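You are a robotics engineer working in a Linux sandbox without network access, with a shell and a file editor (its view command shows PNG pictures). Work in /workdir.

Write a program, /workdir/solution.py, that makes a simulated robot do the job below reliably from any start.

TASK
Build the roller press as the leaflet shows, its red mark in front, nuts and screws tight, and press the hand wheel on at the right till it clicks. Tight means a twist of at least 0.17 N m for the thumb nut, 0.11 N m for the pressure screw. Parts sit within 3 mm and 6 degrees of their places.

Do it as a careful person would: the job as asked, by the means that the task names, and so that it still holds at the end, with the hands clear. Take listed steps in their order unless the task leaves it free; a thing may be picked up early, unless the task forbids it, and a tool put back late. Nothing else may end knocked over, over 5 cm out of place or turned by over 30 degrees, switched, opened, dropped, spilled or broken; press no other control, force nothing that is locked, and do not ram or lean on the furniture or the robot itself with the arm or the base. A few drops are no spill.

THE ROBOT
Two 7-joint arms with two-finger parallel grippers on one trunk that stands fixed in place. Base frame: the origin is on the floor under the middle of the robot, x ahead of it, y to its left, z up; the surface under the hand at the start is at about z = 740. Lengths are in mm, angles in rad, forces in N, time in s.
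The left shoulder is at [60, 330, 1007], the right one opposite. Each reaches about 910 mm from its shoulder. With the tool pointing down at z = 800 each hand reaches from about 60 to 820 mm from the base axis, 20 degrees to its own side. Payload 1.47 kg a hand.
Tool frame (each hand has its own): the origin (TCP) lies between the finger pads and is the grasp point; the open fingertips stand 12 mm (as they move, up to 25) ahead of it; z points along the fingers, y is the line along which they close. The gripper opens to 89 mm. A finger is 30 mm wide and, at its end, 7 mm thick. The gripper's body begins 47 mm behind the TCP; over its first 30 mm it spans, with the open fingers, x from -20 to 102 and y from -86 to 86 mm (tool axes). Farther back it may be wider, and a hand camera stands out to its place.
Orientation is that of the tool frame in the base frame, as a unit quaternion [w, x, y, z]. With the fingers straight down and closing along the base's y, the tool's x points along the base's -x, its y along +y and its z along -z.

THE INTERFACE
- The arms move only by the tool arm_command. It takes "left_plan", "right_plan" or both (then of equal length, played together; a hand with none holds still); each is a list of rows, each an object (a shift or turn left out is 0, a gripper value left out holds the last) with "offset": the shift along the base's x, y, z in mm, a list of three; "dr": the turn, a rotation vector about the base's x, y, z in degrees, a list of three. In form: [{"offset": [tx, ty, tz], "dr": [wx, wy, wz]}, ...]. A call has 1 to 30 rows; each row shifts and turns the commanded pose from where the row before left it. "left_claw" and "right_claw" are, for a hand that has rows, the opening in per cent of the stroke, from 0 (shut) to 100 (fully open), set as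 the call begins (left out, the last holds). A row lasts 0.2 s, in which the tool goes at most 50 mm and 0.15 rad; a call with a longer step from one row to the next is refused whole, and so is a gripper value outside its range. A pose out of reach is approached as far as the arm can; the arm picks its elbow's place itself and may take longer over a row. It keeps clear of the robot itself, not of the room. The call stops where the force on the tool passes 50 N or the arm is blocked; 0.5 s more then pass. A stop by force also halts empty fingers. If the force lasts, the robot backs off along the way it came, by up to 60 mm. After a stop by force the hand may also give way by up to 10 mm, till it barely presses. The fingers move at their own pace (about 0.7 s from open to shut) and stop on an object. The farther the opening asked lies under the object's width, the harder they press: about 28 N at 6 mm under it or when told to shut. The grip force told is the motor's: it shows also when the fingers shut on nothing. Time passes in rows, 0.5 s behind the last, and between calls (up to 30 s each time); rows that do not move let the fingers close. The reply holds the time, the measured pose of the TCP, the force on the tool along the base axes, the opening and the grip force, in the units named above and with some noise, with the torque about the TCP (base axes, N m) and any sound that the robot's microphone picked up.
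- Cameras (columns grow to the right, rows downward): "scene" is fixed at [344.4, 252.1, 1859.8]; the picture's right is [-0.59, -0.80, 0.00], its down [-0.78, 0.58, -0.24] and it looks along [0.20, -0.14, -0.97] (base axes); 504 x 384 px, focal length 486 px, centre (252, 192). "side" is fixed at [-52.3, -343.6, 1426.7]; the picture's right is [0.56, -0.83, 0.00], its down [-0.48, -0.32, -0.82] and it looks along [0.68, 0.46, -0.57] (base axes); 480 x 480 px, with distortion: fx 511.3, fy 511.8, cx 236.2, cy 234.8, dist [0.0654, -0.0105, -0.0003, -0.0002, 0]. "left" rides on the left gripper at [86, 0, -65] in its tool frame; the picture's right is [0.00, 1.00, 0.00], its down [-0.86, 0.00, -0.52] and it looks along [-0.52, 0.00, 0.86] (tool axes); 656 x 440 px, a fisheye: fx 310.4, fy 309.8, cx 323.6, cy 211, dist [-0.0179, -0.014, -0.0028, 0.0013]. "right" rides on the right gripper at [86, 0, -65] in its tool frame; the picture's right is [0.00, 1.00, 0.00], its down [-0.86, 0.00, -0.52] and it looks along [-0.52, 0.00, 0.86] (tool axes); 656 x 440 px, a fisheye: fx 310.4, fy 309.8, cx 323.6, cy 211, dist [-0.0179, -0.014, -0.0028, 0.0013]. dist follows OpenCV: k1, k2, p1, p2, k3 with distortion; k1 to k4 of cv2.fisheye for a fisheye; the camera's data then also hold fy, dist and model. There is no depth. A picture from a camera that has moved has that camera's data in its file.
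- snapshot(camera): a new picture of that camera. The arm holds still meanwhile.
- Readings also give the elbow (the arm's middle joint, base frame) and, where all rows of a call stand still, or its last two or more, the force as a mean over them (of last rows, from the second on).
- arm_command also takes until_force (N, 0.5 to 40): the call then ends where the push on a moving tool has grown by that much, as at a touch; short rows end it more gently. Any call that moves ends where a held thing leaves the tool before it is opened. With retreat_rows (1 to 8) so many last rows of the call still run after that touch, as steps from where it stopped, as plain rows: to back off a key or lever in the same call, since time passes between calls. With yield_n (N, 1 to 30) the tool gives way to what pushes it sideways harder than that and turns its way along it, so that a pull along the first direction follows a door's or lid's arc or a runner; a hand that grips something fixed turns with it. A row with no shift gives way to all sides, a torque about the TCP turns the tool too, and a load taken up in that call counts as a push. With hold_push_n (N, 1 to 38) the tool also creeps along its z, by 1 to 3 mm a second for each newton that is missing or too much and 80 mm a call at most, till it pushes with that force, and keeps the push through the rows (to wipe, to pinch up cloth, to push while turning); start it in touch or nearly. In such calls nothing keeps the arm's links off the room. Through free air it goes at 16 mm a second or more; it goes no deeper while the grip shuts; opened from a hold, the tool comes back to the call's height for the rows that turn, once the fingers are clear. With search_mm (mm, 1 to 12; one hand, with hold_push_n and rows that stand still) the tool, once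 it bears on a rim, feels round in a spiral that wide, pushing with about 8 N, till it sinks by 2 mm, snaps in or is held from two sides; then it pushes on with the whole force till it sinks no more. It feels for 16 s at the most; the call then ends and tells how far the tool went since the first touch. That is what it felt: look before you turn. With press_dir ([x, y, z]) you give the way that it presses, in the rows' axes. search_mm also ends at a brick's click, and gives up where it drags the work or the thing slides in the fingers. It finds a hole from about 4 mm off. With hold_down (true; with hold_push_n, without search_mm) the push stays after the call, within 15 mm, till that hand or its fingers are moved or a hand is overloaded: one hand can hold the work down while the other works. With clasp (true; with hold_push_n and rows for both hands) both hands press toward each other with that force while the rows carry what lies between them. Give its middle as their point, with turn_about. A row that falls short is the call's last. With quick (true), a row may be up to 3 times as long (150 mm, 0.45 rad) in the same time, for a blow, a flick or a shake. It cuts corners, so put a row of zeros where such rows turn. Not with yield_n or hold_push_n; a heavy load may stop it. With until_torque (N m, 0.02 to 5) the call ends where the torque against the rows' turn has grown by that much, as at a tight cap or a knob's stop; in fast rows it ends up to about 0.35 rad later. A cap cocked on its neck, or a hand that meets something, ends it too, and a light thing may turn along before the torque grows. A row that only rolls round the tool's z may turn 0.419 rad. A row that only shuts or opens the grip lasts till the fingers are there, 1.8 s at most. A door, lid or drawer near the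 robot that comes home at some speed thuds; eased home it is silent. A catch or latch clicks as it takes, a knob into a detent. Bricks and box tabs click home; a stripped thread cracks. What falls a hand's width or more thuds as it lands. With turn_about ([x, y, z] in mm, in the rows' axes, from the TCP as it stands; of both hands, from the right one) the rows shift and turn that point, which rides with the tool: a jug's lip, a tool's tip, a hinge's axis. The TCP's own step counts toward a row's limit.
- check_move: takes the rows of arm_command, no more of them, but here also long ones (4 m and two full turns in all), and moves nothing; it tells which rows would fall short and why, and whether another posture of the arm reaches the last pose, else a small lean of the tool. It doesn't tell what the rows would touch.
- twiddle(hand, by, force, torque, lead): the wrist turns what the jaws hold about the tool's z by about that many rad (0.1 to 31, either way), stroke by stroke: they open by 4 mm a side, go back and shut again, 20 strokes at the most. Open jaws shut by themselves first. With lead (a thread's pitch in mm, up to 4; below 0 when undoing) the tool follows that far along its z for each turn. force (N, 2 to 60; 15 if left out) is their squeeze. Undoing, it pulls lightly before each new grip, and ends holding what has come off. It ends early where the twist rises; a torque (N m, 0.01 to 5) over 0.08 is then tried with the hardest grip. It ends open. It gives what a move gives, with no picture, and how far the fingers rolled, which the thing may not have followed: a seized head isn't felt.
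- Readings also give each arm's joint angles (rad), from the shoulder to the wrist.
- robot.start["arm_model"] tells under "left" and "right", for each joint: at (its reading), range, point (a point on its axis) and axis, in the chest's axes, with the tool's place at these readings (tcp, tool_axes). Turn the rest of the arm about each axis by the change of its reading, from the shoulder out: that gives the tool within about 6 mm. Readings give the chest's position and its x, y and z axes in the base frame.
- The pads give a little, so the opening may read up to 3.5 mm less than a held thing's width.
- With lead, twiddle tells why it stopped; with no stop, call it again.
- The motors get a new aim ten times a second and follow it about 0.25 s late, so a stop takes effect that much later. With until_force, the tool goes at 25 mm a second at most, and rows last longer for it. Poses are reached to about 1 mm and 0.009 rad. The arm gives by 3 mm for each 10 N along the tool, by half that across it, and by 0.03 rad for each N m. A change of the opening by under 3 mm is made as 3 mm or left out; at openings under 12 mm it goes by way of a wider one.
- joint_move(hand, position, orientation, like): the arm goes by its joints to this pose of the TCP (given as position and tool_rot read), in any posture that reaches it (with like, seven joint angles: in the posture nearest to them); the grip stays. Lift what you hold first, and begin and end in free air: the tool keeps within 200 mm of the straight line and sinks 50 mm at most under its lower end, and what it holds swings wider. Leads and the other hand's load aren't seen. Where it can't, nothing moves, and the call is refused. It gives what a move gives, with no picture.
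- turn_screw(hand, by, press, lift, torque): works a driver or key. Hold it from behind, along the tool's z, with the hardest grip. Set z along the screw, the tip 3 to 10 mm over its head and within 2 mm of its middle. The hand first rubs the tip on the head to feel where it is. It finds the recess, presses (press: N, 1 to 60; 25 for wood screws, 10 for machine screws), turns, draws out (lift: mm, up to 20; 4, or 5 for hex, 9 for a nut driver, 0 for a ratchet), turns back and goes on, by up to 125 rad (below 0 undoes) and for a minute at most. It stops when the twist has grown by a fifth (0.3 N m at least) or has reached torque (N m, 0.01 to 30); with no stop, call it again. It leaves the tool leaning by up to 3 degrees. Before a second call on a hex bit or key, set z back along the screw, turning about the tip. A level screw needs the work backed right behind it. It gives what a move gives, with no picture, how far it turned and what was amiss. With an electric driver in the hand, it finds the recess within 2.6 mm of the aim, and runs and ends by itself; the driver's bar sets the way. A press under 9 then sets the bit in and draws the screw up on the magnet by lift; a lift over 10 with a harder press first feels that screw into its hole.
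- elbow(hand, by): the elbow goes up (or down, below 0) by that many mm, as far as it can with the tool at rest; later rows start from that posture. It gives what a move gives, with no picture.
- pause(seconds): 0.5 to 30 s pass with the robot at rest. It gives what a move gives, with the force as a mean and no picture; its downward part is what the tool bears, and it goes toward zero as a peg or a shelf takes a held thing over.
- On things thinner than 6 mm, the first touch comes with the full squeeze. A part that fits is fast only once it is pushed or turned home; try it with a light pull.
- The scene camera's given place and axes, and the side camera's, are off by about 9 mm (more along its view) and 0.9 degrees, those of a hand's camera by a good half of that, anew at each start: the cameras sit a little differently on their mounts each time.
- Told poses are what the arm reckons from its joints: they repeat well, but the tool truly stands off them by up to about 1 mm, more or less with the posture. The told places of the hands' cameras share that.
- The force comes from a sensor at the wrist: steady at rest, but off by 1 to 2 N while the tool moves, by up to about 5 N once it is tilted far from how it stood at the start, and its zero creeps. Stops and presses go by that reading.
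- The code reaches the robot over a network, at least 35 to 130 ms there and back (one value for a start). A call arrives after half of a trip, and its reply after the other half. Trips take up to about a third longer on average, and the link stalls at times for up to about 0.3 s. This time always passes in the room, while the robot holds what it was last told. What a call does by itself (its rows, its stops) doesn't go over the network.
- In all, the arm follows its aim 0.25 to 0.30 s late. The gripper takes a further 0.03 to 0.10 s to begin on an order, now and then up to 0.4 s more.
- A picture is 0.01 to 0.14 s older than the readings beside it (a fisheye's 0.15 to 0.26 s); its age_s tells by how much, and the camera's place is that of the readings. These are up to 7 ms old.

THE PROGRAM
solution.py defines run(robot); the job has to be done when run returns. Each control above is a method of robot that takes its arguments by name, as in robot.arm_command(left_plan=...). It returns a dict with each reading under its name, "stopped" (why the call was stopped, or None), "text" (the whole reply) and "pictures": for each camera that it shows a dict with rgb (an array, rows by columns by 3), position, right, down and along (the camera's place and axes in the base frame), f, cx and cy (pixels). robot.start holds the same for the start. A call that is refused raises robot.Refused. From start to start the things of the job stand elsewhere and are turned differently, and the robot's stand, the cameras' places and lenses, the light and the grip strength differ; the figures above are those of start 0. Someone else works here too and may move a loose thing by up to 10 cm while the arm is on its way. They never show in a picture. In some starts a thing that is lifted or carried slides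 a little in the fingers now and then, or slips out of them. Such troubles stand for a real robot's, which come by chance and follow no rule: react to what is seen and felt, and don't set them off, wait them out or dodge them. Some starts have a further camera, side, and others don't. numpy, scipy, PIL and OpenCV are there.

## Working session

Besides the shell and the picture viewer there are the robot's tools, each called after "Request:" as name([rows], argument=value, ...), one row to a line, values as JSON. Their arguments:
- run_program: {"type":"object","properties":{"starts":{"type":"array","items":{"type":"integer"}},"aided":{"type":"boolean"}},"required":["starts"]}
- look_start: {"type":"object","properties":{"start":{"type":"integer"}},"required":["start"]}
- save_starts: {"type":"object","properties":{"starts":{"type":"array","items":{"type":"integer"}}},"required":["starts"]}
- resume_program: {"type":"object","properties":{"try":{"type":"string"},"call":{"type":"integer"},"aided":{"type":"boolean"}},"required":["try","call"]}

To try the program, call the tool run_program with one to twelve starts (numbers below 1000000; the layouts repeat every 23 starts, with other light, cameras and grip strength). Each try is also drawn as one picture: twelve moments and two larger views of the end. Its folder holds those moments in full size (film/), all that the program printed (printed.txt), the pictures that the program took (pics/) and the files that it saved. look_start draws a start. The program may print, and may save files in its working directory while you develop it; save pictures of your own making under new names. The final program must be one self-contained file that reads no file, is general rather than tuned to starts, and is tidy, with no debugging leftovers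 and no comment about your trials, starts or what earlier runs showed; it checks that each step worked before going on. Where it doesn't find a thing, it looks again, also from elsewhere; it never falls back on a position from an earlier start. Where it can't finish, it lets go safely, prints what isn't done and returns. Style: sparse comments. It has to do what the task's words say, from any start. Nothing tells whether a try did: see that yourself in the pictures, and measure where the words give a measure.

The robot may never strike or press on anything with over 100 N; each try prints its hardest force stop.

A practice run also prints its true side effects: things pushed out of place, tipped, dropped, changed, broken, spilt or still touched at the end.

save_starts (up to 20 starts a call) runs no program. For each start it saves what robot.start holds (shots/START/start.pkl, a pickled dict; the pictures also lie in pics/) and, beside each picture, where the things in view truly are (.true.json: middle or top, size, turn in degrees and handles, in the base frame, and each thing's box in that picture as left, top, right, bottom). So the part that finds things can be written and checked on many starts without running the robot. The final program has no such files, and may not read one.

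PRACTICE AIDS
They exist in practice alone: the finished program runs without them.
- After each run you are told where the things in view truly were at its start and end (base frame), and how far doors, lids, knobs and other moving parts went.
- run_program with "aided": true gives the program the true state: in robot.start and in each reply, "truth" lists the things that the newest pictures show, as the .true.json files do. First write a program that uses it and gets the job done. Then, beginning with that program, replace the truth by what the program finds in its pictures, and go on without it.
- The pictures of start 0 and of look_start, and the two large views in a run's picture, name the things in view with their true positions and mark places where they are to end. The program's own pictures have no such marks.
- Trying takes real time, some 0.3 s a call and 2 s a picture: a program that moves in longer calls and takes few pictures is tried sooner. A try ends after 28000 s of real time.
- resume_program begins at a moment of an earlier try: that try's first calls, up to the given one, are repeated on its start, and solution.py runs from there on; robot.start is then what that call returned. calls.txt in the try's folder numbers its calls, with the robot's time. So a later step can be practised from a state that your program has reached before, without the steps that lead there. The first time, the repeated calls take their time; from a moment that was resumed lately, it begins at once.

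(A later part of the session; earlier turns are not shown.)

```bash
cd /workdir/dev; cat p1_geometry.py p2_parts.py
```

```text
"""Builds the roller press: finds each part by fitting its model to the hand cameras' pictures, then sets it in by feel."""
import dataclasses
import functools
import itertools

import cv2
import numpy as np
from scipy import ndimage
from scipy.spatial.transform import Rotation

# ---------------------------------------------------------------- frames

X, Y, Z = np.eye(3)


def unit(v):
    v = np.asarray(v, float)
    return v / (np.sqrt((v * v).sum(-1, keepdims=True)) + 1e-12)


def shift(x=0.0, y=0.0, z=0.0):
    T = np.eye(4)
    T[:3, 3] = x, y, z
    return T


def turn(axis, degrees):
    T = np.eye(4)
    T[:3, :3] = Rotation.from_rotvec(unit(axis) * np.radians(degrees)).as_matrix()
    return T


def pose(position, R):
    T = np.eye(4)
    T[:3, :3], T[:3, 3] = R[:3, :3], position
    return T


def inv(T):
    return np.linalg.inv(T)


def apply(T, P):
    return np.asarray(P, float) @ T[:3, :3].T + T[:3, 3]


def moved(T, by):
    return shift(*by) @ T


def rotvec(A, B):
    """The turn from B to A about the base axes, in rad."""
    return Rotation.from_matrix(A[:3, :3] @ B[:3, :3].T).as_rotvec()


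def stepped(T, step):
    return pose(T[:3, 3] + step[:3], Rotation.from_rotvec(step[3:]).as_matrix() @ T[:3, :3])


def angle(a, b):
    return float(np.degrees(np.arccos(np.clip(unit(a) @ unit(b), -1, 1))))


def yaw_of(T):
    return float(np.degrees(np.arctan2(T[1, 0], T[0, 0])))


def wrap(degrees, period=360):
    return (degrees + period / 2) % period - period / 2


def dist(a, b):
    return float(np.linalg.norm(np.asarray(a) - np.asarray(b)))


def flat(x, y, z, yaw):
    return shift(x, y, z) @ turn(Z, yaw)


# ---------------------------------------------------------------- shapes

def line_points(a, b, step):
    n = max(1, int(round(dist(a, b) / step)))
    return a + np.outer((np.arange(n) + 0.5) / n, b - a), np.tile(unit(b - a), (n, 1))


def ring_points(centre, axis, radius, step):
    a = np.linspace(0, 2 * np.pi, max(12, int(2 * np.pi * radius / step)), endpoint=False)
    e1, e2 = np.eye(3)[(axis + 1) % 3], np.eye(3)[(axis + 2) % 3]
    return (np.asarray(centre, float) + radius * (np.outer(np.cos(a), e1) + np.outer(np.sin(a), e2)),
            np.outer(-np.sin(a), e1) + np.outer(np.cos(a), e2))


class Prism:
    """A convex outline, given in the two other axes in their order, drawn out along one axis."""

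    def __init__(self, outline, axis, lo, hi):
        others = [i for i in range(3) if i != axis]
        self.ends = np.zeros((2, len(outline), 3))
        self.ends[:, :, others] = outline
        self.ends[0, :, axis], self.ends[1, :, axis] = min(lo, hi), max(lo, hi)
        A, e = self.ends[0], np.eye(3)[axis]
        n = unit(np.cross(np.roll(A, -1, 0) - A, e))
        n *= np.sign(np.sum(n * (A - A.mean(0)), 1))[:, None]
        self.n = np.vstack([n, e, -e])
        self.d = np.r_[np.sum(n * A, 1), max(lo, hi), -min(lo, hi)]

    def edges(self, step):
        A, B = self.ends
        pairs = [*zip(A, np.roll(A, -1, 0)), *zip(B, np.roll(B, -1, 0)), *zip(A, B)]
        return [line_points(a, b, step) for a, b in pairs]


def box(x, y, z):
    return Prism([(x[0], y[0]), (x[1], y[0]), (x[1], y[1]), (x[0], y[1])], 2, *z)


class Cylinder(Prism):
    def __init__(self, radius, axis, lo, hi, at=(0, 0)):
        a = np.arange(16) * np.pi / 8
        super().__init__(np.c_[np.cos(a), np.sin(a)] * radius + at, axis, lo, hi)
        self.radius, self.axis, self.centres = radius, axis, self.ends.mean(1)

    def edges(self, step):
        return [ring_points(c, self.axis, self.radius, step) for c in self.centres]

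    def limbs(self, eye, step):
        P, tangent = line_points(*self.centres, step)
        w = eye - P[0]
        w[self.axis] = 0
        c = self.radius / max(np.linalg.norm(w), 1e-6)
        if c > 0.5:
            return []
        side = np.cross(tangent[0], unit(w)) * np.sqrt(1 - c * c)
        return [(P + self.radius * (c * unit(w) + s * side), tangent) for s in (-1, 1)]


class Shape:
    """A union of convex solids with its edges; marks are further edges drawn on its faces."""

    def __init__(self, solids, marks=(), step=2.0):
        self.solids, self.step = solids, step
        self.n, self.d = np.vstack([s.n for s in solids]), np.concatenate([s.d for s in solids])
        self.first = np.cumsum([0] + [len(s.d) for s in solids[:-1]])
        corners = np.vstack([s.ends.reshape(-1, 3) for s in solids])
        self.lo, self.hi = corners.min(0), corners.max(0)
        self.centre, self.radius = (self.lo + self.hi) / 2, dist(self.lo, self.hi) / 2
        self.corners, self.core = corners, np.vstack([(s.ends.reshape(-1, 3) + s.ends.mean((0, 1))) / 2 for s in solids])
        skins = [np.vstack([*s.ends, *[e[0] for e in Prism.edges(s, 8) if len(e[0]) > 1]]) for s in solids]
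        self.skin, self.cuts = np.vstack(skins), np.cumsum([len(s) for s in skins[:-1]], dtype=int)
        P, tangent = map(np.vstack, zip(*[e for s in solids for e in s.edges(step)]))
        e1 = unit(np.cross(tangent, [0.53, 0.31, 0.79]))
        e2 = np.cross(tangent, e1)
        filled = np.mean([self.depth(P + 0.6 * (np.cos(a) * e1 + np.sin(a) * e2)) < 0
                          for a in np.arange(48) * np.pi / 24 + 0.01], 0)
        keep = (abs(filled - 0.5) > 0.04) & (filled < 0.9)
        self.points = np.vstack([P[keep], *[m[0] for m in marks]])
        self.tangents = np.vstack([tangent[keep], *[m[1] for m in marks]])

    def depth(self, P):
        """About the distance of points from the surface, below 0 inside."""
        return np.maximum.reduceat(P @ self.n.T - self.d, self.first, 1).min(1)

    def entry(self, eye, rays):
        """Where along eye + t * ray the shape is first met; inf if it is not."""
        den = rays @ self.n.T
        den[abs(den) < 1e-9] = 1e-9
        t = (self.d - self.n @ eye) / den
        enter = np.maximum.reduceat(np.where(den < 0, t, -np.inf), self.first, 1)
        leave = np.minimum.reduceat(np.where(den > 0, t, np.inf), self.first, 1)
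        return np.where((enter < leave) & (leave > 0), enter, np.inf).min(1)

    def hides(self, eye, P):
        rays, ahead = P - eye, self.centre - eye
        length = np.sqrt(np.einsum("ij,ij->i", rays, rays))
        hidden = ahead @ ahead - (rays @ ahead / length) ** 2 < self.radius ** 2
        if hidden.any():
            hidden[hidden] = self.entry(eye, rays[hidden] / length[hidden, None]) < length[hidden] - 0.8
        return hidden

    def outline(self, eye):
        """Edge points and their directions as seen from eye."""
        limbs = [e for s in self.solids if isinstance(s, Cylinder) for e in s.limbs(eye, self.step)]
        P, tangent = map(np.vstack, zip((self.points, self.tangents), *limbs))
        seen = ~self.hides(eye, P)
        return P[seen], tangent[seen]


def rectangle(x, y, z, step=2.0):
    c = np.array([(x[0], y[0], z), (x[1], y[0], z), (x[1], y[1], z), (x[0], y[1], z)], float)
    return [line_points(a, b, step) for a, b in zip(c, np.roll(c, -1, 0))]




# ---------------------------------------------------------------- the parts (mm; in the press x is back, y left, z up)

TABLE, BOARD = 740.0, 746.0
SAME, HALF_TURN = np.eye(4), turn(Z, 180)
STUDS = [(29 * a, 63 * b) for b in (1, -1) for a in (1, -1)]
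FEET = [(77 * a, 67 * b, 0) for b in (1, -1) for a in (1, -1)]


def mirrored(outlines, half):
    return [Prism(np.array(o) * [side, 1], 1, -half, half) for o in outlines for side in (-1, 1)]


def holes(places, z, radius):
    return [ring_points((x, 0, z), 2, radius, 1) for x in places]


class Kind:
    """A sort of part. colours: rows of middles and spreads of View.tint; rests: the ways it can lie, with their heights
    over the board; twins: the turns that leave it the same, as does any turn about round_axis;
    pinches: the point, closing direction and width of each way to take it."""

    def __init__(self, name, count, shape, colours, rests, twins, pinches, round_axis=None):
        self.name, self.count, self.shape, self.colours = name, count, shape, np.array(colours)
        self.twins, self.pinches, self.round_axis, self.sure = twins, pinches, round_axis, 0.5
        self.rests = [shift(z=lift - apply(R, shape.corners)[:, 2].min()) @ R for R, lift in rests]

    def period(self, rest):
        """After how many degrees of yaw the resting part looks the same."""
        P = apply(rest, self.shape.corners)
        middle = shift(*apply(rest, self.shape.centre))
        same = [a for a in (22.5, 180) if self.shape.depth(apply(inv(rest) @ middle @ turn(Z, a) @ inv(middle), P)).max() < 0.3]
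        return {22.5: 1, 180: 180}[same[0]] if same else 360


class Part:
    def __init__(self, kind, T):
        self.kind, self.shape, self.pose = kind, kind.shape, T
        self.seat, self.quality, self.level = None, 0.0, True

    @property
    def centre(self):
        return apply(self.pose, self.shape.centre)


def over(z):
    """The half turn about x that swaps the heights 0 and z."""
    return shift(z=z) @ turn(X, 180)


GREY, WHITE = [-0.13, 0.28, -0.05, 0.06, 0.1, 0.5], [-0.13, 0.25, 0.22, 0.055, 0.09, 0.22]
SLATE, BLACK = [-0.13, 0.31, -0.85, 0.06, 0.09, 0.35], [-0.08, 0.28, -1.3, 0.09, 0.16, 0.55]
GREEN, RED = [-0.4, 0.02, -1, 0.17, 0.14, 0.6], [0.65, 0.17, -0.9, 0.22, 0.18, 0.6]
BRASS, BROWN = [0.1, -0.75, -0.45, 0.16, 0.33, 0.65], [0.27, -0.03, -0.65, 0.1, 0.13, 0.4]
CREAM = [-0.11, 0.19, 0.15, 0.05, 0.07, 0.25]
ON_SIDE = turn(X, 90)

BASE = Kind("base", 1, Shape([box((-95, 95), (-85, 85), (0, 14))] + [Cylinder(2.9, 2, 14, 126, at) for at in STUDS],
                             rectangle((-91, -78.8), (-25, 25), 14), 3),
            [SLATE], [(SAME, 0)], [SAME], [])
CHEEK = Kind("cheek", 2, Shape([box((-84, 84), (-9, 9), (0, 10))] + mirrored([
    [(14, 0), (42, 0), (42, 92), (16, 92), (14, 88)], [(14, 0), (84, 0), (84, 32), (14, 32)],
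    [(14, 0), (66.4, 0), (66.4, 38), (64.5, 42), (14, 42)], [(84, 0), (73.6, 0), (73.6, 38), (75.5, 42), (84, 42)]], 9),
    holes((-29, 29), 92, 3.3) + holes((-29, 29), 0, 3.3)),
    [GREEN], [(SAME, 0), (ON_SIDE, 0)], [SAME, HALF_TURN], [((0, 0, 80), X, 84)])
BEARING = Kind("bearing", 4, Shape([box((-13.6, 13.6), (-13.5, 13.5), (0, 12))] + mirrored([
    [(5.35, 0), (13.6, 0), (13.6, 24), (8.4, 24), (5.35, 20)]], 13.5) + [
    box((13.6 * a, 18 * a), (9.55 * b, 13.5 * b), (0, 24)) for a in (-1, 1) for b in (-1, 1)], step=1.3),
    [BRASS], [(SAME, 0), (over(24), 0), (ON_SIDE, 0), (turn(Y, 90), 0)], [SAME, HALF_TURN], [((0, 0, 12), Y, 27)])
RUNNER = Kind("runner", 2, Shape([Cylinder(8, 1, -52.5, 52.5), Cylinder(3, 1, -72, 72)]),
              [WHITE], [(SAME, 0)], [SAME, HALF_TURN], [((0, 0, 0), X, 16)], 1)
ROLLER = Kind("bed roller", 1, Shape([Cylinder(16, 1, -47, 47), Cylinder(5, 1, -77, 77)]),
              [GREY], [(SAME, 0)], [SAME, HALF_TURN], [((0, 0, 0), X, 32)], 1)
DRIVE = Kind("drive roller", 1, Shape([Cylinder(16, 1, -47, 47), Cylinder(5, 1, -104, 77), Cylinder(9, 1, -85, -82)]),
             [BLACK], [(SAME, 0)], [SAME], [((0, 0, 0), X, 32)], 1)
BED = Kind("sliding bed", 1, Shape([box((-92, 92), (-52.5, 52.5), (0, 6)), box((-66, 66), (-45, 45), (0, 6.6))] + [
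    box((80 * a, 92 * a), (-25, 25), (0, 22)) for a in (-1, 1)], step=3),
    [BROWN, CREAM], [(SAME, 6), (SAME, 0)], [SAME, HALF_TURN], [((86, 0, 15), X, 12)])
BRIDGE = Kind("bridge", 2, Shape([box((-42, 42), (-9, 9), (0, 10))], holes((-29, 0, 29), 10, 3.3) + holes((-29, 0, 29), 0, 3.3)),
              [RED], [(SAME, 6), (SAME, 0), (ON_SIDE, 0)], [SAME, HALF_TURN, over(10), over(10) @ HALF_TURN], [((0, 0, 5), Y, 18)])
NUT = Kind("thumb nut", 4, Shape([Cylinder(10.8, 2, 0, 14)], holes([0], 14, 3) + holes([0], 0, 3), 1.3),
           [GREY], [(SAME, 0), (ON_SIDE, 0)], [SAME, over(14)], [((0, 0, 7), Y, 21.6)], 2)
SCREW = Kind("pressure screw", 2, Shape([Cylinder(13.6, 2, 40, 53), Cylinder(2.9, 2, 0, 40)], step=1.5),
             [BLACK], [(SAME, 0), (turn(X, 75), 0), (over(53), 0)], [SAME], [((0, 0, 46.5), Y, 27)], 2)
WHEEL = Kind("hand wheel", 1, Shape([Cylinder(38, 1, -7, 7), Cylinder(11, 1, -11, 11)], [
    ring_points((0, side * y, 0), 1, r, 1.5) for side in (-1, 1) for y, r in ((7, 27), (11, 5.1))]),
    [GREEN], [(SAME, 0), (ON_SIDE, 0)], [SAME, HALF_TURN], [((0, 0, 0), X, 76)], 1)
STAND = Kind("screw stand", 2, Shape([Cylinder(9, 2, 0, 10)], holes([0], 10, 3.2), 1.3), [[0, 0, 0, 1, 1, 1]], [(SAME, 0)], [SAME], [], 2)
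KINDS = [BASE, CHEEK, BED, DRIVE, ROLLER, RUNNER, BRIDGE, WHEEL, BEARING, SCREW, NUT]

IN_A_STAND = (BED, BRIDGE, SCREW)


@dataclasses.dataclass(eq=False)
class Step:
    """A part's seat in the press. It meets its guides entry mm before the seat and may slide down the last drop mm
    by itself; the last fasten mm are screwed or pressed."""
    kind: Kind
    seat: np.ndarray
    entry: float
    drop: float = 0.0
    fasten: float = 0.0
    way: tuple = (0, 0, -1)


SIDES, SHAFT = (63, -63), 79.6
FRAME = [*[Step(CHEEK, shift(0, y, 14), 112) for y in SIDES[::-1]],
         *[Step(BEARING, shift(0, y, 24), 82, drop=22) for y in SIDES],
         *[Step(RUNNER, shift(x, 0, 49), 13) for x in (70, -70)],
         Step(ROLLER, shift(0, 0, 41), 12),
         Step(BED, shift(0, 0, 57), 49),
         Step(DRIVE, shift(0, 0, SHAFT), 31),
         *[Step(BEARING, shift(0, y, 72.6) @ over(24), 33.4, drop=14) for y in SIDES],
         *[Step(BRIDGE, shift(0, y, 106), 20) for y in SIDES]]
NUTS = [Step(NUT, shift(x, y, 116), 10, fasten=6.3) for x, y in STUDS]
SCREWS = [Step(SCREW, shift(0, y, 96.6), 19.4, fasten=6.9) for y in SIDES]
HAND_WHEEL = Step(WHEEL, shift(0, -96, SHAFT), 19, fasten=1.5, way=(0, 1, 0))
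```

```bash
cd /workdir/dev; cat p9_job.py
```

```text
# ---------------------------------------------------------------- the work

def backed(T, by):
    return T @ shift(z=-by)


class Job(Bench):
    """Handles the parts. Each step raises Trouble where a check fails, and is then begun anew."""

    def __init__(self, robot):
        super().__init__(robot)
        self.placed, self.vacated, self.shunned, self.doubts = {}, [], [], []

    def persist(self, action, *arguments):
        trouble = None
        for _ in range(8):
            try:
                if trouble and self.base:
                    self.recover(trouble)
                return action(*arguments)
            except Trouble as new:
                print(f"{new}: looking again")
                if new.lost in self.parts:
                    self.parts.remove(new.lost)
                trouble = new
        raise trouble

    def recover(self, trouble):
        """Frees the hands and takes a new look at the place of the trouble."""
        where = trouble.lost.centre if trouble.lost else (self.busy or self.arms[0]).pose[:3, 3]
        self.free_hands()
        self.update(self.look_around([*where[:2], BOARD + 20]), 0.5)

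    def free_hands(self):
        for arm in sorted(self.arms, key=lambda a: a is not self.busy):
            arm.aim = arm.pose
            arm.follow([], 4)
            arm.ease()
            if arm.held:
                self.put_down(arm, arm.taken_from)
            elif self.room(arm, arm.pose) < 10:
                arm.move(backed(arm.aim, 25), 10)

    # ------------------------------------------------------------ taking and putting down

    def take(self, part, plan):
        arm = plan.arm
        self.travel(arm, moved(backed(part.pose @ plan.take, 25), 15 * Z), plan.opening)
        if follow_up(arm.look(), [part], (4, 4, 0.3, 0.1, 0.1, 5), self.parts, 24) < 0.4:
            self.shunned.append(part.pose @ plan.take)
            raise Trouble(f"the {part.kind.name} is not where it was", part)
        T = part.pose @ plan.take
        arm.move(backed(T, 25))
        if arm.advance(T[:3, 2], (T - arm.pose)[:3, 3] @ T[:3, 2], 5, 8) > 2.5:
            self.shunned.append(T)
            raise Trouble(f"the fingers met something at the {part.kind.name}", part)
        arm.grip(max(plan.width - 8, 0))
        if not -4 < arm.width - plan.width < 2:
            arm.grip(plan.opening)
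            self.shunned.append(T)
            raise Trouble(f"the fingers did not close on the {part.kind.name}", part)
        if part.kind in (CHEEK, BEARING, NUT) and part.level:
            self.vacated.append(part.centre[:2])
        off = (inv(T) @ arm.pose)[:3, 3] * [1, 0, 1]
        arm.held, arm.hold, arm.held_width, arm.taken_from = part, inv(plan.take @ shift(*off)), arm.width, part.pose
        if not arm.shift(25 * Z, 8) and arm.stopped:
            raise Trouble(f"the {part.kind.name} was not lifted: {arm.stopped}")

    def find_held(self, arm, view):
        """Sees how the part sits in the fingers, where it may have slid or swung."""
        part, others, first = arm.held, self.others(arm.held), arm.held.pose
        best, seen = fit([view], [part], (0.4, 0.15, 0.2, 0.5, 0.7, 0.5), others, (5, 3, 2, 2), axes=arm.pose)
        if best < 0.7:
            best += 0.1
            pads = arm.pose @ shift(z=finger_reach(arm.width) - 10)
            for down, degrees in itertools.product((0, 3, 6, 10), (0, -6, 6, -14, 14, -25, 25)):
                trial = Part(part.kind, moved(pads @ turn(Y, degrees) @ inv(pads) @ first, -down * Z))
                share, count = fit([view], [trial], (1.5, 0.15, 1.5, 0.5, 4, 0.5), others, (6, 4, 3, 2), axes=arm.pose)
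                score = share * min(1, 1.2 * count / max(seen, 1)) - 0.003 * down - 0.001 * abs(degrees)
                if score > best:
                    best, part.pose = score, trial.pose
        arm.hold = inv(arm.pose) @ part.pose

    def put_down(self, arm, T):
        part = arm.held
        self.travel(arm, moved(T @ inv(arm.hold), 30 * Z))
        self.find_held(arm, arm.look())
        arm.place(moved(nearest_likeness(part.kind, T, part.pose) @ inv(arm.hold), 16 * Z))
        arm.advance(-Z, 22, 2.5, 4)
        self.release(arm)
        part.pose = pose([*part.pose[:2, 3], T[2, 3]], part.pose)

    def release(self, arm):
        arm.ease()
        arm.held = None
        arm.grip(arm.held_width + 7)
        arm.move(backed(arm.aim, 28), 10, rest=1)

    def relay(self, parts, goal):
        """Puts a part down anew, where and how it can best be taken to its goal."""
        best, obstacles = (np.inf,), self.parts + self.fixed
        for part in parts:
            kind, others = part.kind, [o for o in obstacles if o is not part]
            spots = [s for s in self.vacated if clearance(STAND.shape, shift(*s, BOARD + 35), self.others(part)) > 20]
            spots = sorted(spots, key=lambda s: dist(s, (part.centre + goal.pose[:3, 3])[:2] / 2))[:4]
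            for spot, rest in itertools.product(spots, kind.rests[kind in IN_A_STAND:]):
                for yaw in np.arange(0, kind.period(rest), 45):
                    there = Part(kind, lying(kind, rest, spot, yaw))
                    if best[0] < 6 or clearance(kind.shape, there.pose, self.others(part)) < 10:
                        continue
                    onward = plan_move(there, goal, self.arms, others, min(10, best[0]))
                    cost = onward.cost if onward else 20 + tipping(there, goal) / 10
                    if onward or tipping(there, goal) < tipping(part, goal) - 30:
                        plan = plan_move(part, Goal(there.pose, lean=62), self.arms, obstacles, min(16, best[0] - cost), self.shunned)
                        best = (cost + plan.cost, part, plan) if plan else best
        if len(best) == 1:
            raise Trouble(f"no way was found to take the {parts[0].kind.name}")
        _, part, plan = best
        self.take(part, plan)
        self.put_down(plan.arm, plan.leave @ inv(plan.take))
        self.update(self.look_around(part.centre), 0.5)

    # ------------------------------------------------------------ fitting parts in

    def sight(self, arm, seat):
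        """Looks at the held part and at the press, and gives the tool's pose with the part in its seat."""
        view = arm.look()
        self.find_held(arm, view)
        before = self.base.pose
        share, count = self.find_press([view])
        if share < 0.35 and count > 300:
            self.move_press(before)
            raise Trouble("the press is not where it was")
        return nearest_likeness(arm.held.kind, self.base.pose @ seat, arm.held.pose) @ inv(arm.hold)

    def line_up(self, arm, seat, back):
        for _ in range(3):
            T = moved(self.sight(arm, seat), back)
            close = np.linalg.norm(np.cross((T - arm.pose)[:3, 3], unit(back))) < 2.5 and np.linalg.norm(rotvec(T, arm.pose)) < 0.03
            arm.place(T)
            if close:
                return

    def short_of(self, part, seat, way):
        return float((apply(self.base.pose @ seat, part.shape.centre) - part.centre) @ way)

    def enter(self, arm, seat, goal, depth):
        """Gets the held part so deep into its guides: lined up by sight, then by what it feels and by trying beside that."""
        way, across = goal.way, self.base.pose[:3, 1]
        for radius in (0.9, 1.4, 2.0):
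            self.line_up(arm, seat, -way * (goal.entry + 3))
            arm.follow([], 2)
            over, free, idle, end = arm.pose, arm.force, arm.moment, arm.pose[:3, 3] @ way + 3 + depth
            beside = [apply(turn(way, a), radius * unit(np.cross(way, self.base.pose[:3, 0]))) for a in (0, 180, 90, 270, 45, 225, 135, 315)]
            for _ in range(12):
                if arm.advance(way, end - arm.pose[:3, 3] @ way, 1, 4) < 0.6 and (free - arm.force) @ way < 3:
                    return
                arm.shift(1.5 * way, rest=2)
                push = arm.force - free
                if -push @ way < 2:
                    continue
                aside, lever = push - way * (push @ way), 1000 * np.cross(push, arm.moment - idle) @ across / (push @ push)
                arm.shift(-2.5 * way)
                if arm.held.kind in (RUNNER, BED) and abs(lever) > 25:
                    arm.place(moved(arm.pose, -1.3 * np.sign(lever) * across))
                elif np.linalg.norm(aside) > 1.5:
                    arm.shift(aside / 7 + 0.4 * unit(aside))
                elif beside:
                    arm.place(moved(over, beside.pop(0) + way * ((arm.pose - over)[:3, 3] @ way)))
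            arm.move(over, 5)
        raise Trouble(f"the {arm.held.kind.name} did not go in")

    def insert(self, plan, seat, goal):
        arm, part, way = plan.arm, plan.arm.held, goal.way
        T = moved(plan.leave, -way * (goal.entry + 12))
        self.travel(arm, moved(T, Z * max(BOARD + 138 - apply(T @ arm.hold, part.shape.corners)[:, 2].min(), 0)))
        T = self.sight(arm, seat)
        hand = hand_shape(round(arm.width))
        if clearance(hand, moved(T, -way * plan.drop), self.others(part)) < -1 or reach_cost(arm, T, -way * goal.entry) == np.inf:
            raise Trouble(f"the {part.kind.name} has slid too far in the fingers")
        arm.move(moved(T, -way * (goal.entry + 12)), 20, rest=1)
        for _ in range(3):
            self.enter(arm, seat, goal, np.clip(goal.entry - 4, 2.5, 7))
            if self.short_of(part, seat, way) > max(plan.drop, 3) + 1:
                arm.advance(way, self.short_of(part, seat, way) - max(plan.drop, 3), 5, 8, yield_n=3)
            if not plan.drop:
                arm.advance(way, 6, 1.5, 5)
            arm.aim = arm.pose
            short = self.short_of(part, seat, way)
            if short < plan.drop + 2.2:
                return self.release(arm)
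            arm.shift(-way * (goal.entry + 6 - short), 8, rest=1)
        raise Trouble(f"the {part.kind.name} did not go home")

    def inspect(self, part, views):
        """How a part in the press is seen to stand, and how well."""
        found = []
        for lift in (0, 5, 10, 15, 20):
            trial = Part(part.kind, moved(part.pose, lift * Z))
            share, _ = fit(views, [trial], (1, 1, 1, 1.5, 1.5, 1.5), self.others(part), (5, 3, 2, 2))
            found.append((share - 0.1 * (lift > 0), trial))
        return max(found, key=lambda f: f[0])

    def confirm(self, arm, part):
        """Makes sure by sight that a part has come to rest in its seat."""
        for look in (lambda: [arm.look()], lambda: self.look_around(part.centre, 190)):
            views = look()
            self.find_press(views, without=part)
            share, seen = self.inspect(part, views)
            if share > 0.3 and dist(seen.centre, part.centre) < 2.5:
                return
        part.seat, part.pose, part.level = None, seen.pose, False
        raise Trouble(f"the {part.kind.name} is not in its seat", part if share < 0.3 else None)

    def fit_in(self, step):
        seat = moved(step.seat, -step.fasten * np.array(step.way))
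        for _ in range(4):
            if not self.loose(step.kind):
                self.search(step.kind)
            goal = Goal(self.base.pose @ seat, step.entry - step.fasten, step.drop, self.base.pose[:3, :3] @ step.way)
            parts = [p for p in self.loose(step.kind) if np.all(abs(apply(inv(self.base.pose), p.centre)[:2]) < (95, 85))]
            parts, best = parts or self.loose(step.kind), None
            for part in parts:
                plan = plan_move(part, goal, self.arms, self.parts + self.fixed, best[1].cost if best else 10, self.shunned)
                best = (part, plan) if plan else best
            if best:
                part, plan = best
                self.take(part, plan)
                self.insert(plan, seat, goal)
                part.seat, part.pose = seat, self.base.pose @ seat
                self.confirm(plan.arm, part)
                self.placed[step] = part
                return
            self.relay(parts, goal)
        raise Trouble(f"the {step.kind.name} could not be laid the right way")

    # ------------------------------------------------------------ the base

    def drag(self, stud, way, length, turning):
        """Pinches a stud, raises it a little and draws it along; the base follows, and turns by about so many degrees."""
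        def at(side):
            return self.base.pose @ shift(*stud, 102) @ turn(Z, np.degrees(np.arctan2(way[1], way[0])) + side) @ DOWN

        by = self.base.pose[:3, :2] @ way * length
        arm, side = min(itertools.product(self.arms, (90, 270)), key=lambda o: (
            reach_cost(o[0], moved(at(o[1]), 60 * Z), by) + (o[0] is not self.busy) + abs(o[0].yawing_to(at(o[1])) or 0) / 400))
        self.travel(arm, moved(at(side), 66 * Z), 26)
        if follow_up(arm.look(), [self.base], (4, 4, 0.3, 0.1, 0.1, 3), self.parts, 24) < 0.4:
            raise Trouble("the base is not where it was")
        arm.move(moved(at(side), 54 * Z))
        if arm.advance(-Z, 54, 5, 8) > 3:
            raise Trouble("the fingers met a stud")
        arm.grip(0)
        start = arm.pose[:3, 3]
        arm.shift(7 * Z, 4, rest=1)
        for _ in range(3):
            left = length - (arm.pose[:3, 3] - start) @ unit(by)
            if left < 1.5 or np.linalg.norm(arm.force[:2]) > 15 or not arm.shift(left * unit(by), 5, until_force=20) and arm.stopped:
                break
        arm.advance(-Z, arm.pose[2, 3] - start[2] + 2, 3, 8)
        stuck = dist(arm.pose[:2, 3], start[:2]) < length / 3
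        arm.ease()
        arm.grip(26)
        pivot = shift(*arm.pose[:2, 3])
        dragged = moved(self.base.pose, (arm.pose[:3, 3] - start) * [1, 1, 0])
        arm.shift(66 * Z, 20, rest=1)
        view = arm.look()
        trials = [Part(BASE, pivot @ turn(Z, turning + a) @ inv(pivot) @ dragged) for a in (0, -2, 2, -4, 4, -7, 7, -10, 10)]
        self.base.pose = max(trials, key=lambda p: fit([view], [p], (2, 2, 0.3, 0.1, 0.1, 2), self.others(self.base))[0]).pose
        if stuck:
            raise Trouble("the base did not slide")

    def square_base(self):
        """Slides the base to a good place on the board, with its mark in front."""
        for strokes_done in range(30):
            others = self.others(self.base)
            goal = min((self.board @ shift(x, y) for x in range(-80, 81, 20) for y in range(-20, 21, 10)),
                       key=lambda T: place_cost(T, self.arms, others) + dist(T, self.board) / 60)
            if abs(wrap(yaw_of(self.base.pose) - yaw_of(goal))) < 3 and (
                    place_cost(self.base.pose, self.arms, others) < place_cost(goal, self.arms, others) + 2):
                if strokes_done:
                    self.update(self.look_around(self.base.pose[:3, 3], 290), 0.5)
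                return
            on_board = inv(self.board) @ self.base.pose
            foot = max(apply(on_board, FEET), key=lambda f: abs(f[0]))
            if abs(foot[0]) > self.half[0] + 2:
                stud = max(STUDS, key=lambda s: apply(on_board, [*s, 0]) @ (foot - on_board[:3, 3]))
                self.drag(stud, -np.sign(foot[0]) * on_board[0, :2], abs(foot[0]) - self.half[0] + 16, 0)
            else:
                self.drag(*next_stroke(self.base, goal, others, self.board, self.half, self.arms))
        raise Trouble("the base did not turn")

    # ------------------------------------------------------------ nuts, screws and wheel

    def straddle(self, part, height, yaws):
        """Sets open fingers upright round a nut's or screw's head, with the TCP at a height over its foot."""
        def at(yaw):
            return self.base.pose @ shift(*part.seat[:3, 3] + height * Z) @ turn(Z, yaw) @ DOWN

        def cost(arm, yaw):
            q = arm.kinematics.solve(moved(at(yaw), 30 * Z))
            return np.inf if arm.kinematics.room(q) < 0.08 else abs(q[6]) / 4 + 10 * max(1 - q[3], 0) + 0.5 * (arm is not self.busy)

        arm, yaw = min(itertools.product(self.arms, yaws), key=lambda o: cost(*o))
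        self.travel(arm, moved(at(yaw), 30 * Z), part.kind.pinches[0][2] + 12)
        self.find_press([arm.look()], without=part)
        arm.place(moved(at(yaw), 16 * Z))
        if arm.advance(-Z, (arm.pose - at(yaw))[2, 3], 4, 6) > 2:
            raise Trouble(f"the fingers met something at the {part.kind.name}")
        return arm

    def screw_down(self, step):
        part = self.placed[step]
        arm = self.straddle(part, 28 if step.kind is NUT else 66, range(0, 360, 30))
        lowest = arm.pose[2, 3] - (part.seat - step.seat)[2, 3] - (1.8 if step.kind is NUT else 4)
        for _ in range(6):
            arm.twiddle(float(np.clip(2 * np.pi * (arm.pose[2, 3] - lowest), 1, 31)), lead=1, torque=0.25, force=30)
            firm = "twist" in (arm.stopped or "")
            if firm or arm.pose[2, 3] < lowest + 0.5:
                break
        arm.ease()
        arm.shift(30 * Z, 10, rest=1)
        part.seat, view = step.seat, arm.look()
        self.find_press([view], without=part)
        high = self.inspect(part, [view])[1].centre[2] - part.centre[2]
        if high > 3:
            part.seat = moved(step.seat, min(high, step.fasten) * Z)
        if high > 3 or step.kind is SCREW and not firm:
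            raise Trouble(f"the {part.kind.name} is not screwed down")

    def wring(self, step):
        """Tightens a nut further, with the fingertips pressing the bridge down, until it bears the twist asked for."""
        arm = self.straddle(self.placed[step], 27.5, (120, 300))
        top, borne = arm.pose, 0
        for pushing in (True, True, False) * 3:
            arm.move(top)
            arm.follow([], 2)
            idle, twists = arm.moment[2], []
            arm.grip(0)
            if pushing:
                arm.follow([top @ turn(Z, a) for a in range(3, 61, 3)], hold_push_n=7)
                arm.ease()
            else:
                for _ in range(6):
                    arm.follow([arm.aim @ turn(Z, 2), arm.aim @ turn(Z, 4)])
                    twists.append(arm.moment[2] - idle)
                borne = np.mean(twists[1:])
            arm.grip(34)
            if borne > 0.2:
                break
        arm.shift(30 * Z, 10, rest=1)
        print("twist %.2f" % borne)
        if borne < 0.17:
            self.doubts.append(f"a thumb nut could be tried with {borne:.2f} N m only")

    def touch(self, arm, point, way):
        """Brings shut fingertips, from above and outside, against a point of an upright face of the press."""
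        def at(lean, side):
            z = -Z * np.cos(np.radians(lean)) + way * np.sin(np.radians(lean))
            x = side * unit(np.cross(way, Z))
            R = np.array([x, np.cross(z, x), z]).T
            return pose(apply(self.base.pose, point) - R @ [0, 7 * np.sign(R[:, 1] @ way), finger_reach(0)], R)

        def cost(lean, side):
            gap = clearance(hand_shape(0), moved(at(lean, side), -4 * way), self.parts + self.fixed)
            return reach_cost(arm, at(lean, side), 60 * Z - 20 * way) + abs(lean - 55) / 20 + 2 * max(3 - gap, 0)

        how = min(itertools.product((45, 50, 55, 60, 65), (1, -1)), key=lambda o: cost(*o))
        self.travel(arm, moved(at(*how), -25 * way), 0, alone=False)
        self.find_press([arm.look()])
        arm.place(moved(at(*how), -8 * way))
        if arm.advance(way, 16, 1.5, 3) < 1:
            raise Trouble("the fingertips did not meet the shaft's end")

    def press_wheel(self):
        """Squeezes wheel and shaft between both hands until the wheel snaps on."""
        (left, right), way = self.arms, self.base.pose[:3, 1]
        self.touch(right, (0, -108.5, SHAFT), way)
        self.touch(left, (0, 77, SHAFT), -way)
        heard = False
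        for force in (12, 20, 26, 32, 38, 38):
            reply = left.call("arm_command", left_plan=[{}] * 8, right_plan=[{}] * 8, clasp=True, hold_push_n=force)
            for arm in self.arms:
                arm.read(reply)
            heard = any(word in reply["text"] for word in ("snap", "click"))
            if heard:
                break
        for arm in (right, left):
            arm.ease()
        for arm, side in ((right, -1), (left, 1)):
            arm.shift(25 * side * way, 10)
        self.park()
        if not heard:
            raise Trouble("the wheel did not click")
        self.placed[HAND_WHEEL].seat = HAND_WHEEL.seat

    # ------------------------------------------------------------ the whole job

    def check(self):
        views = self.look_around(apply(self.base.pose, 70 * Z), 260)
        self.find_press(views)
        for part in self.press()[1:]:
            if agreement(views, [part], self.parts)[1] > 80:
                share, seen = self.inspect(part, views)
                if share < 0.3 or dist(seen.centre, part.centre) > 3:
                    self.doubts.append(f"a {part.kind.name} does not look seated")

    def tasks(self):
        tasks = [("find the parts", self.survey), ("square the base", self.square_base)]
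        for step in [*FRAME, *NUTS, *SCREWS, HAND_WHEEL]:
            tasks.append((f"fit a {step.kind.name}", self.fit_in, step))
            if step in NUTS + SCREWS:
                tasks.append((f"screw a {step.kind.name} down", self.screw_down, step))
            if step is NUTS[-1]:
                tasks += [("tighten a thumb nut", self.wring, nut) for nut in NUTS]
            if step is SCREWS[-1]:
                tasks += [("tighten a pressure screw", self.screw_down, screw) for screw in SCREWS[::-1]]
        return tasks + [("press the hand wheel on", self.press_wheel), ("check the press", self.check)]
```

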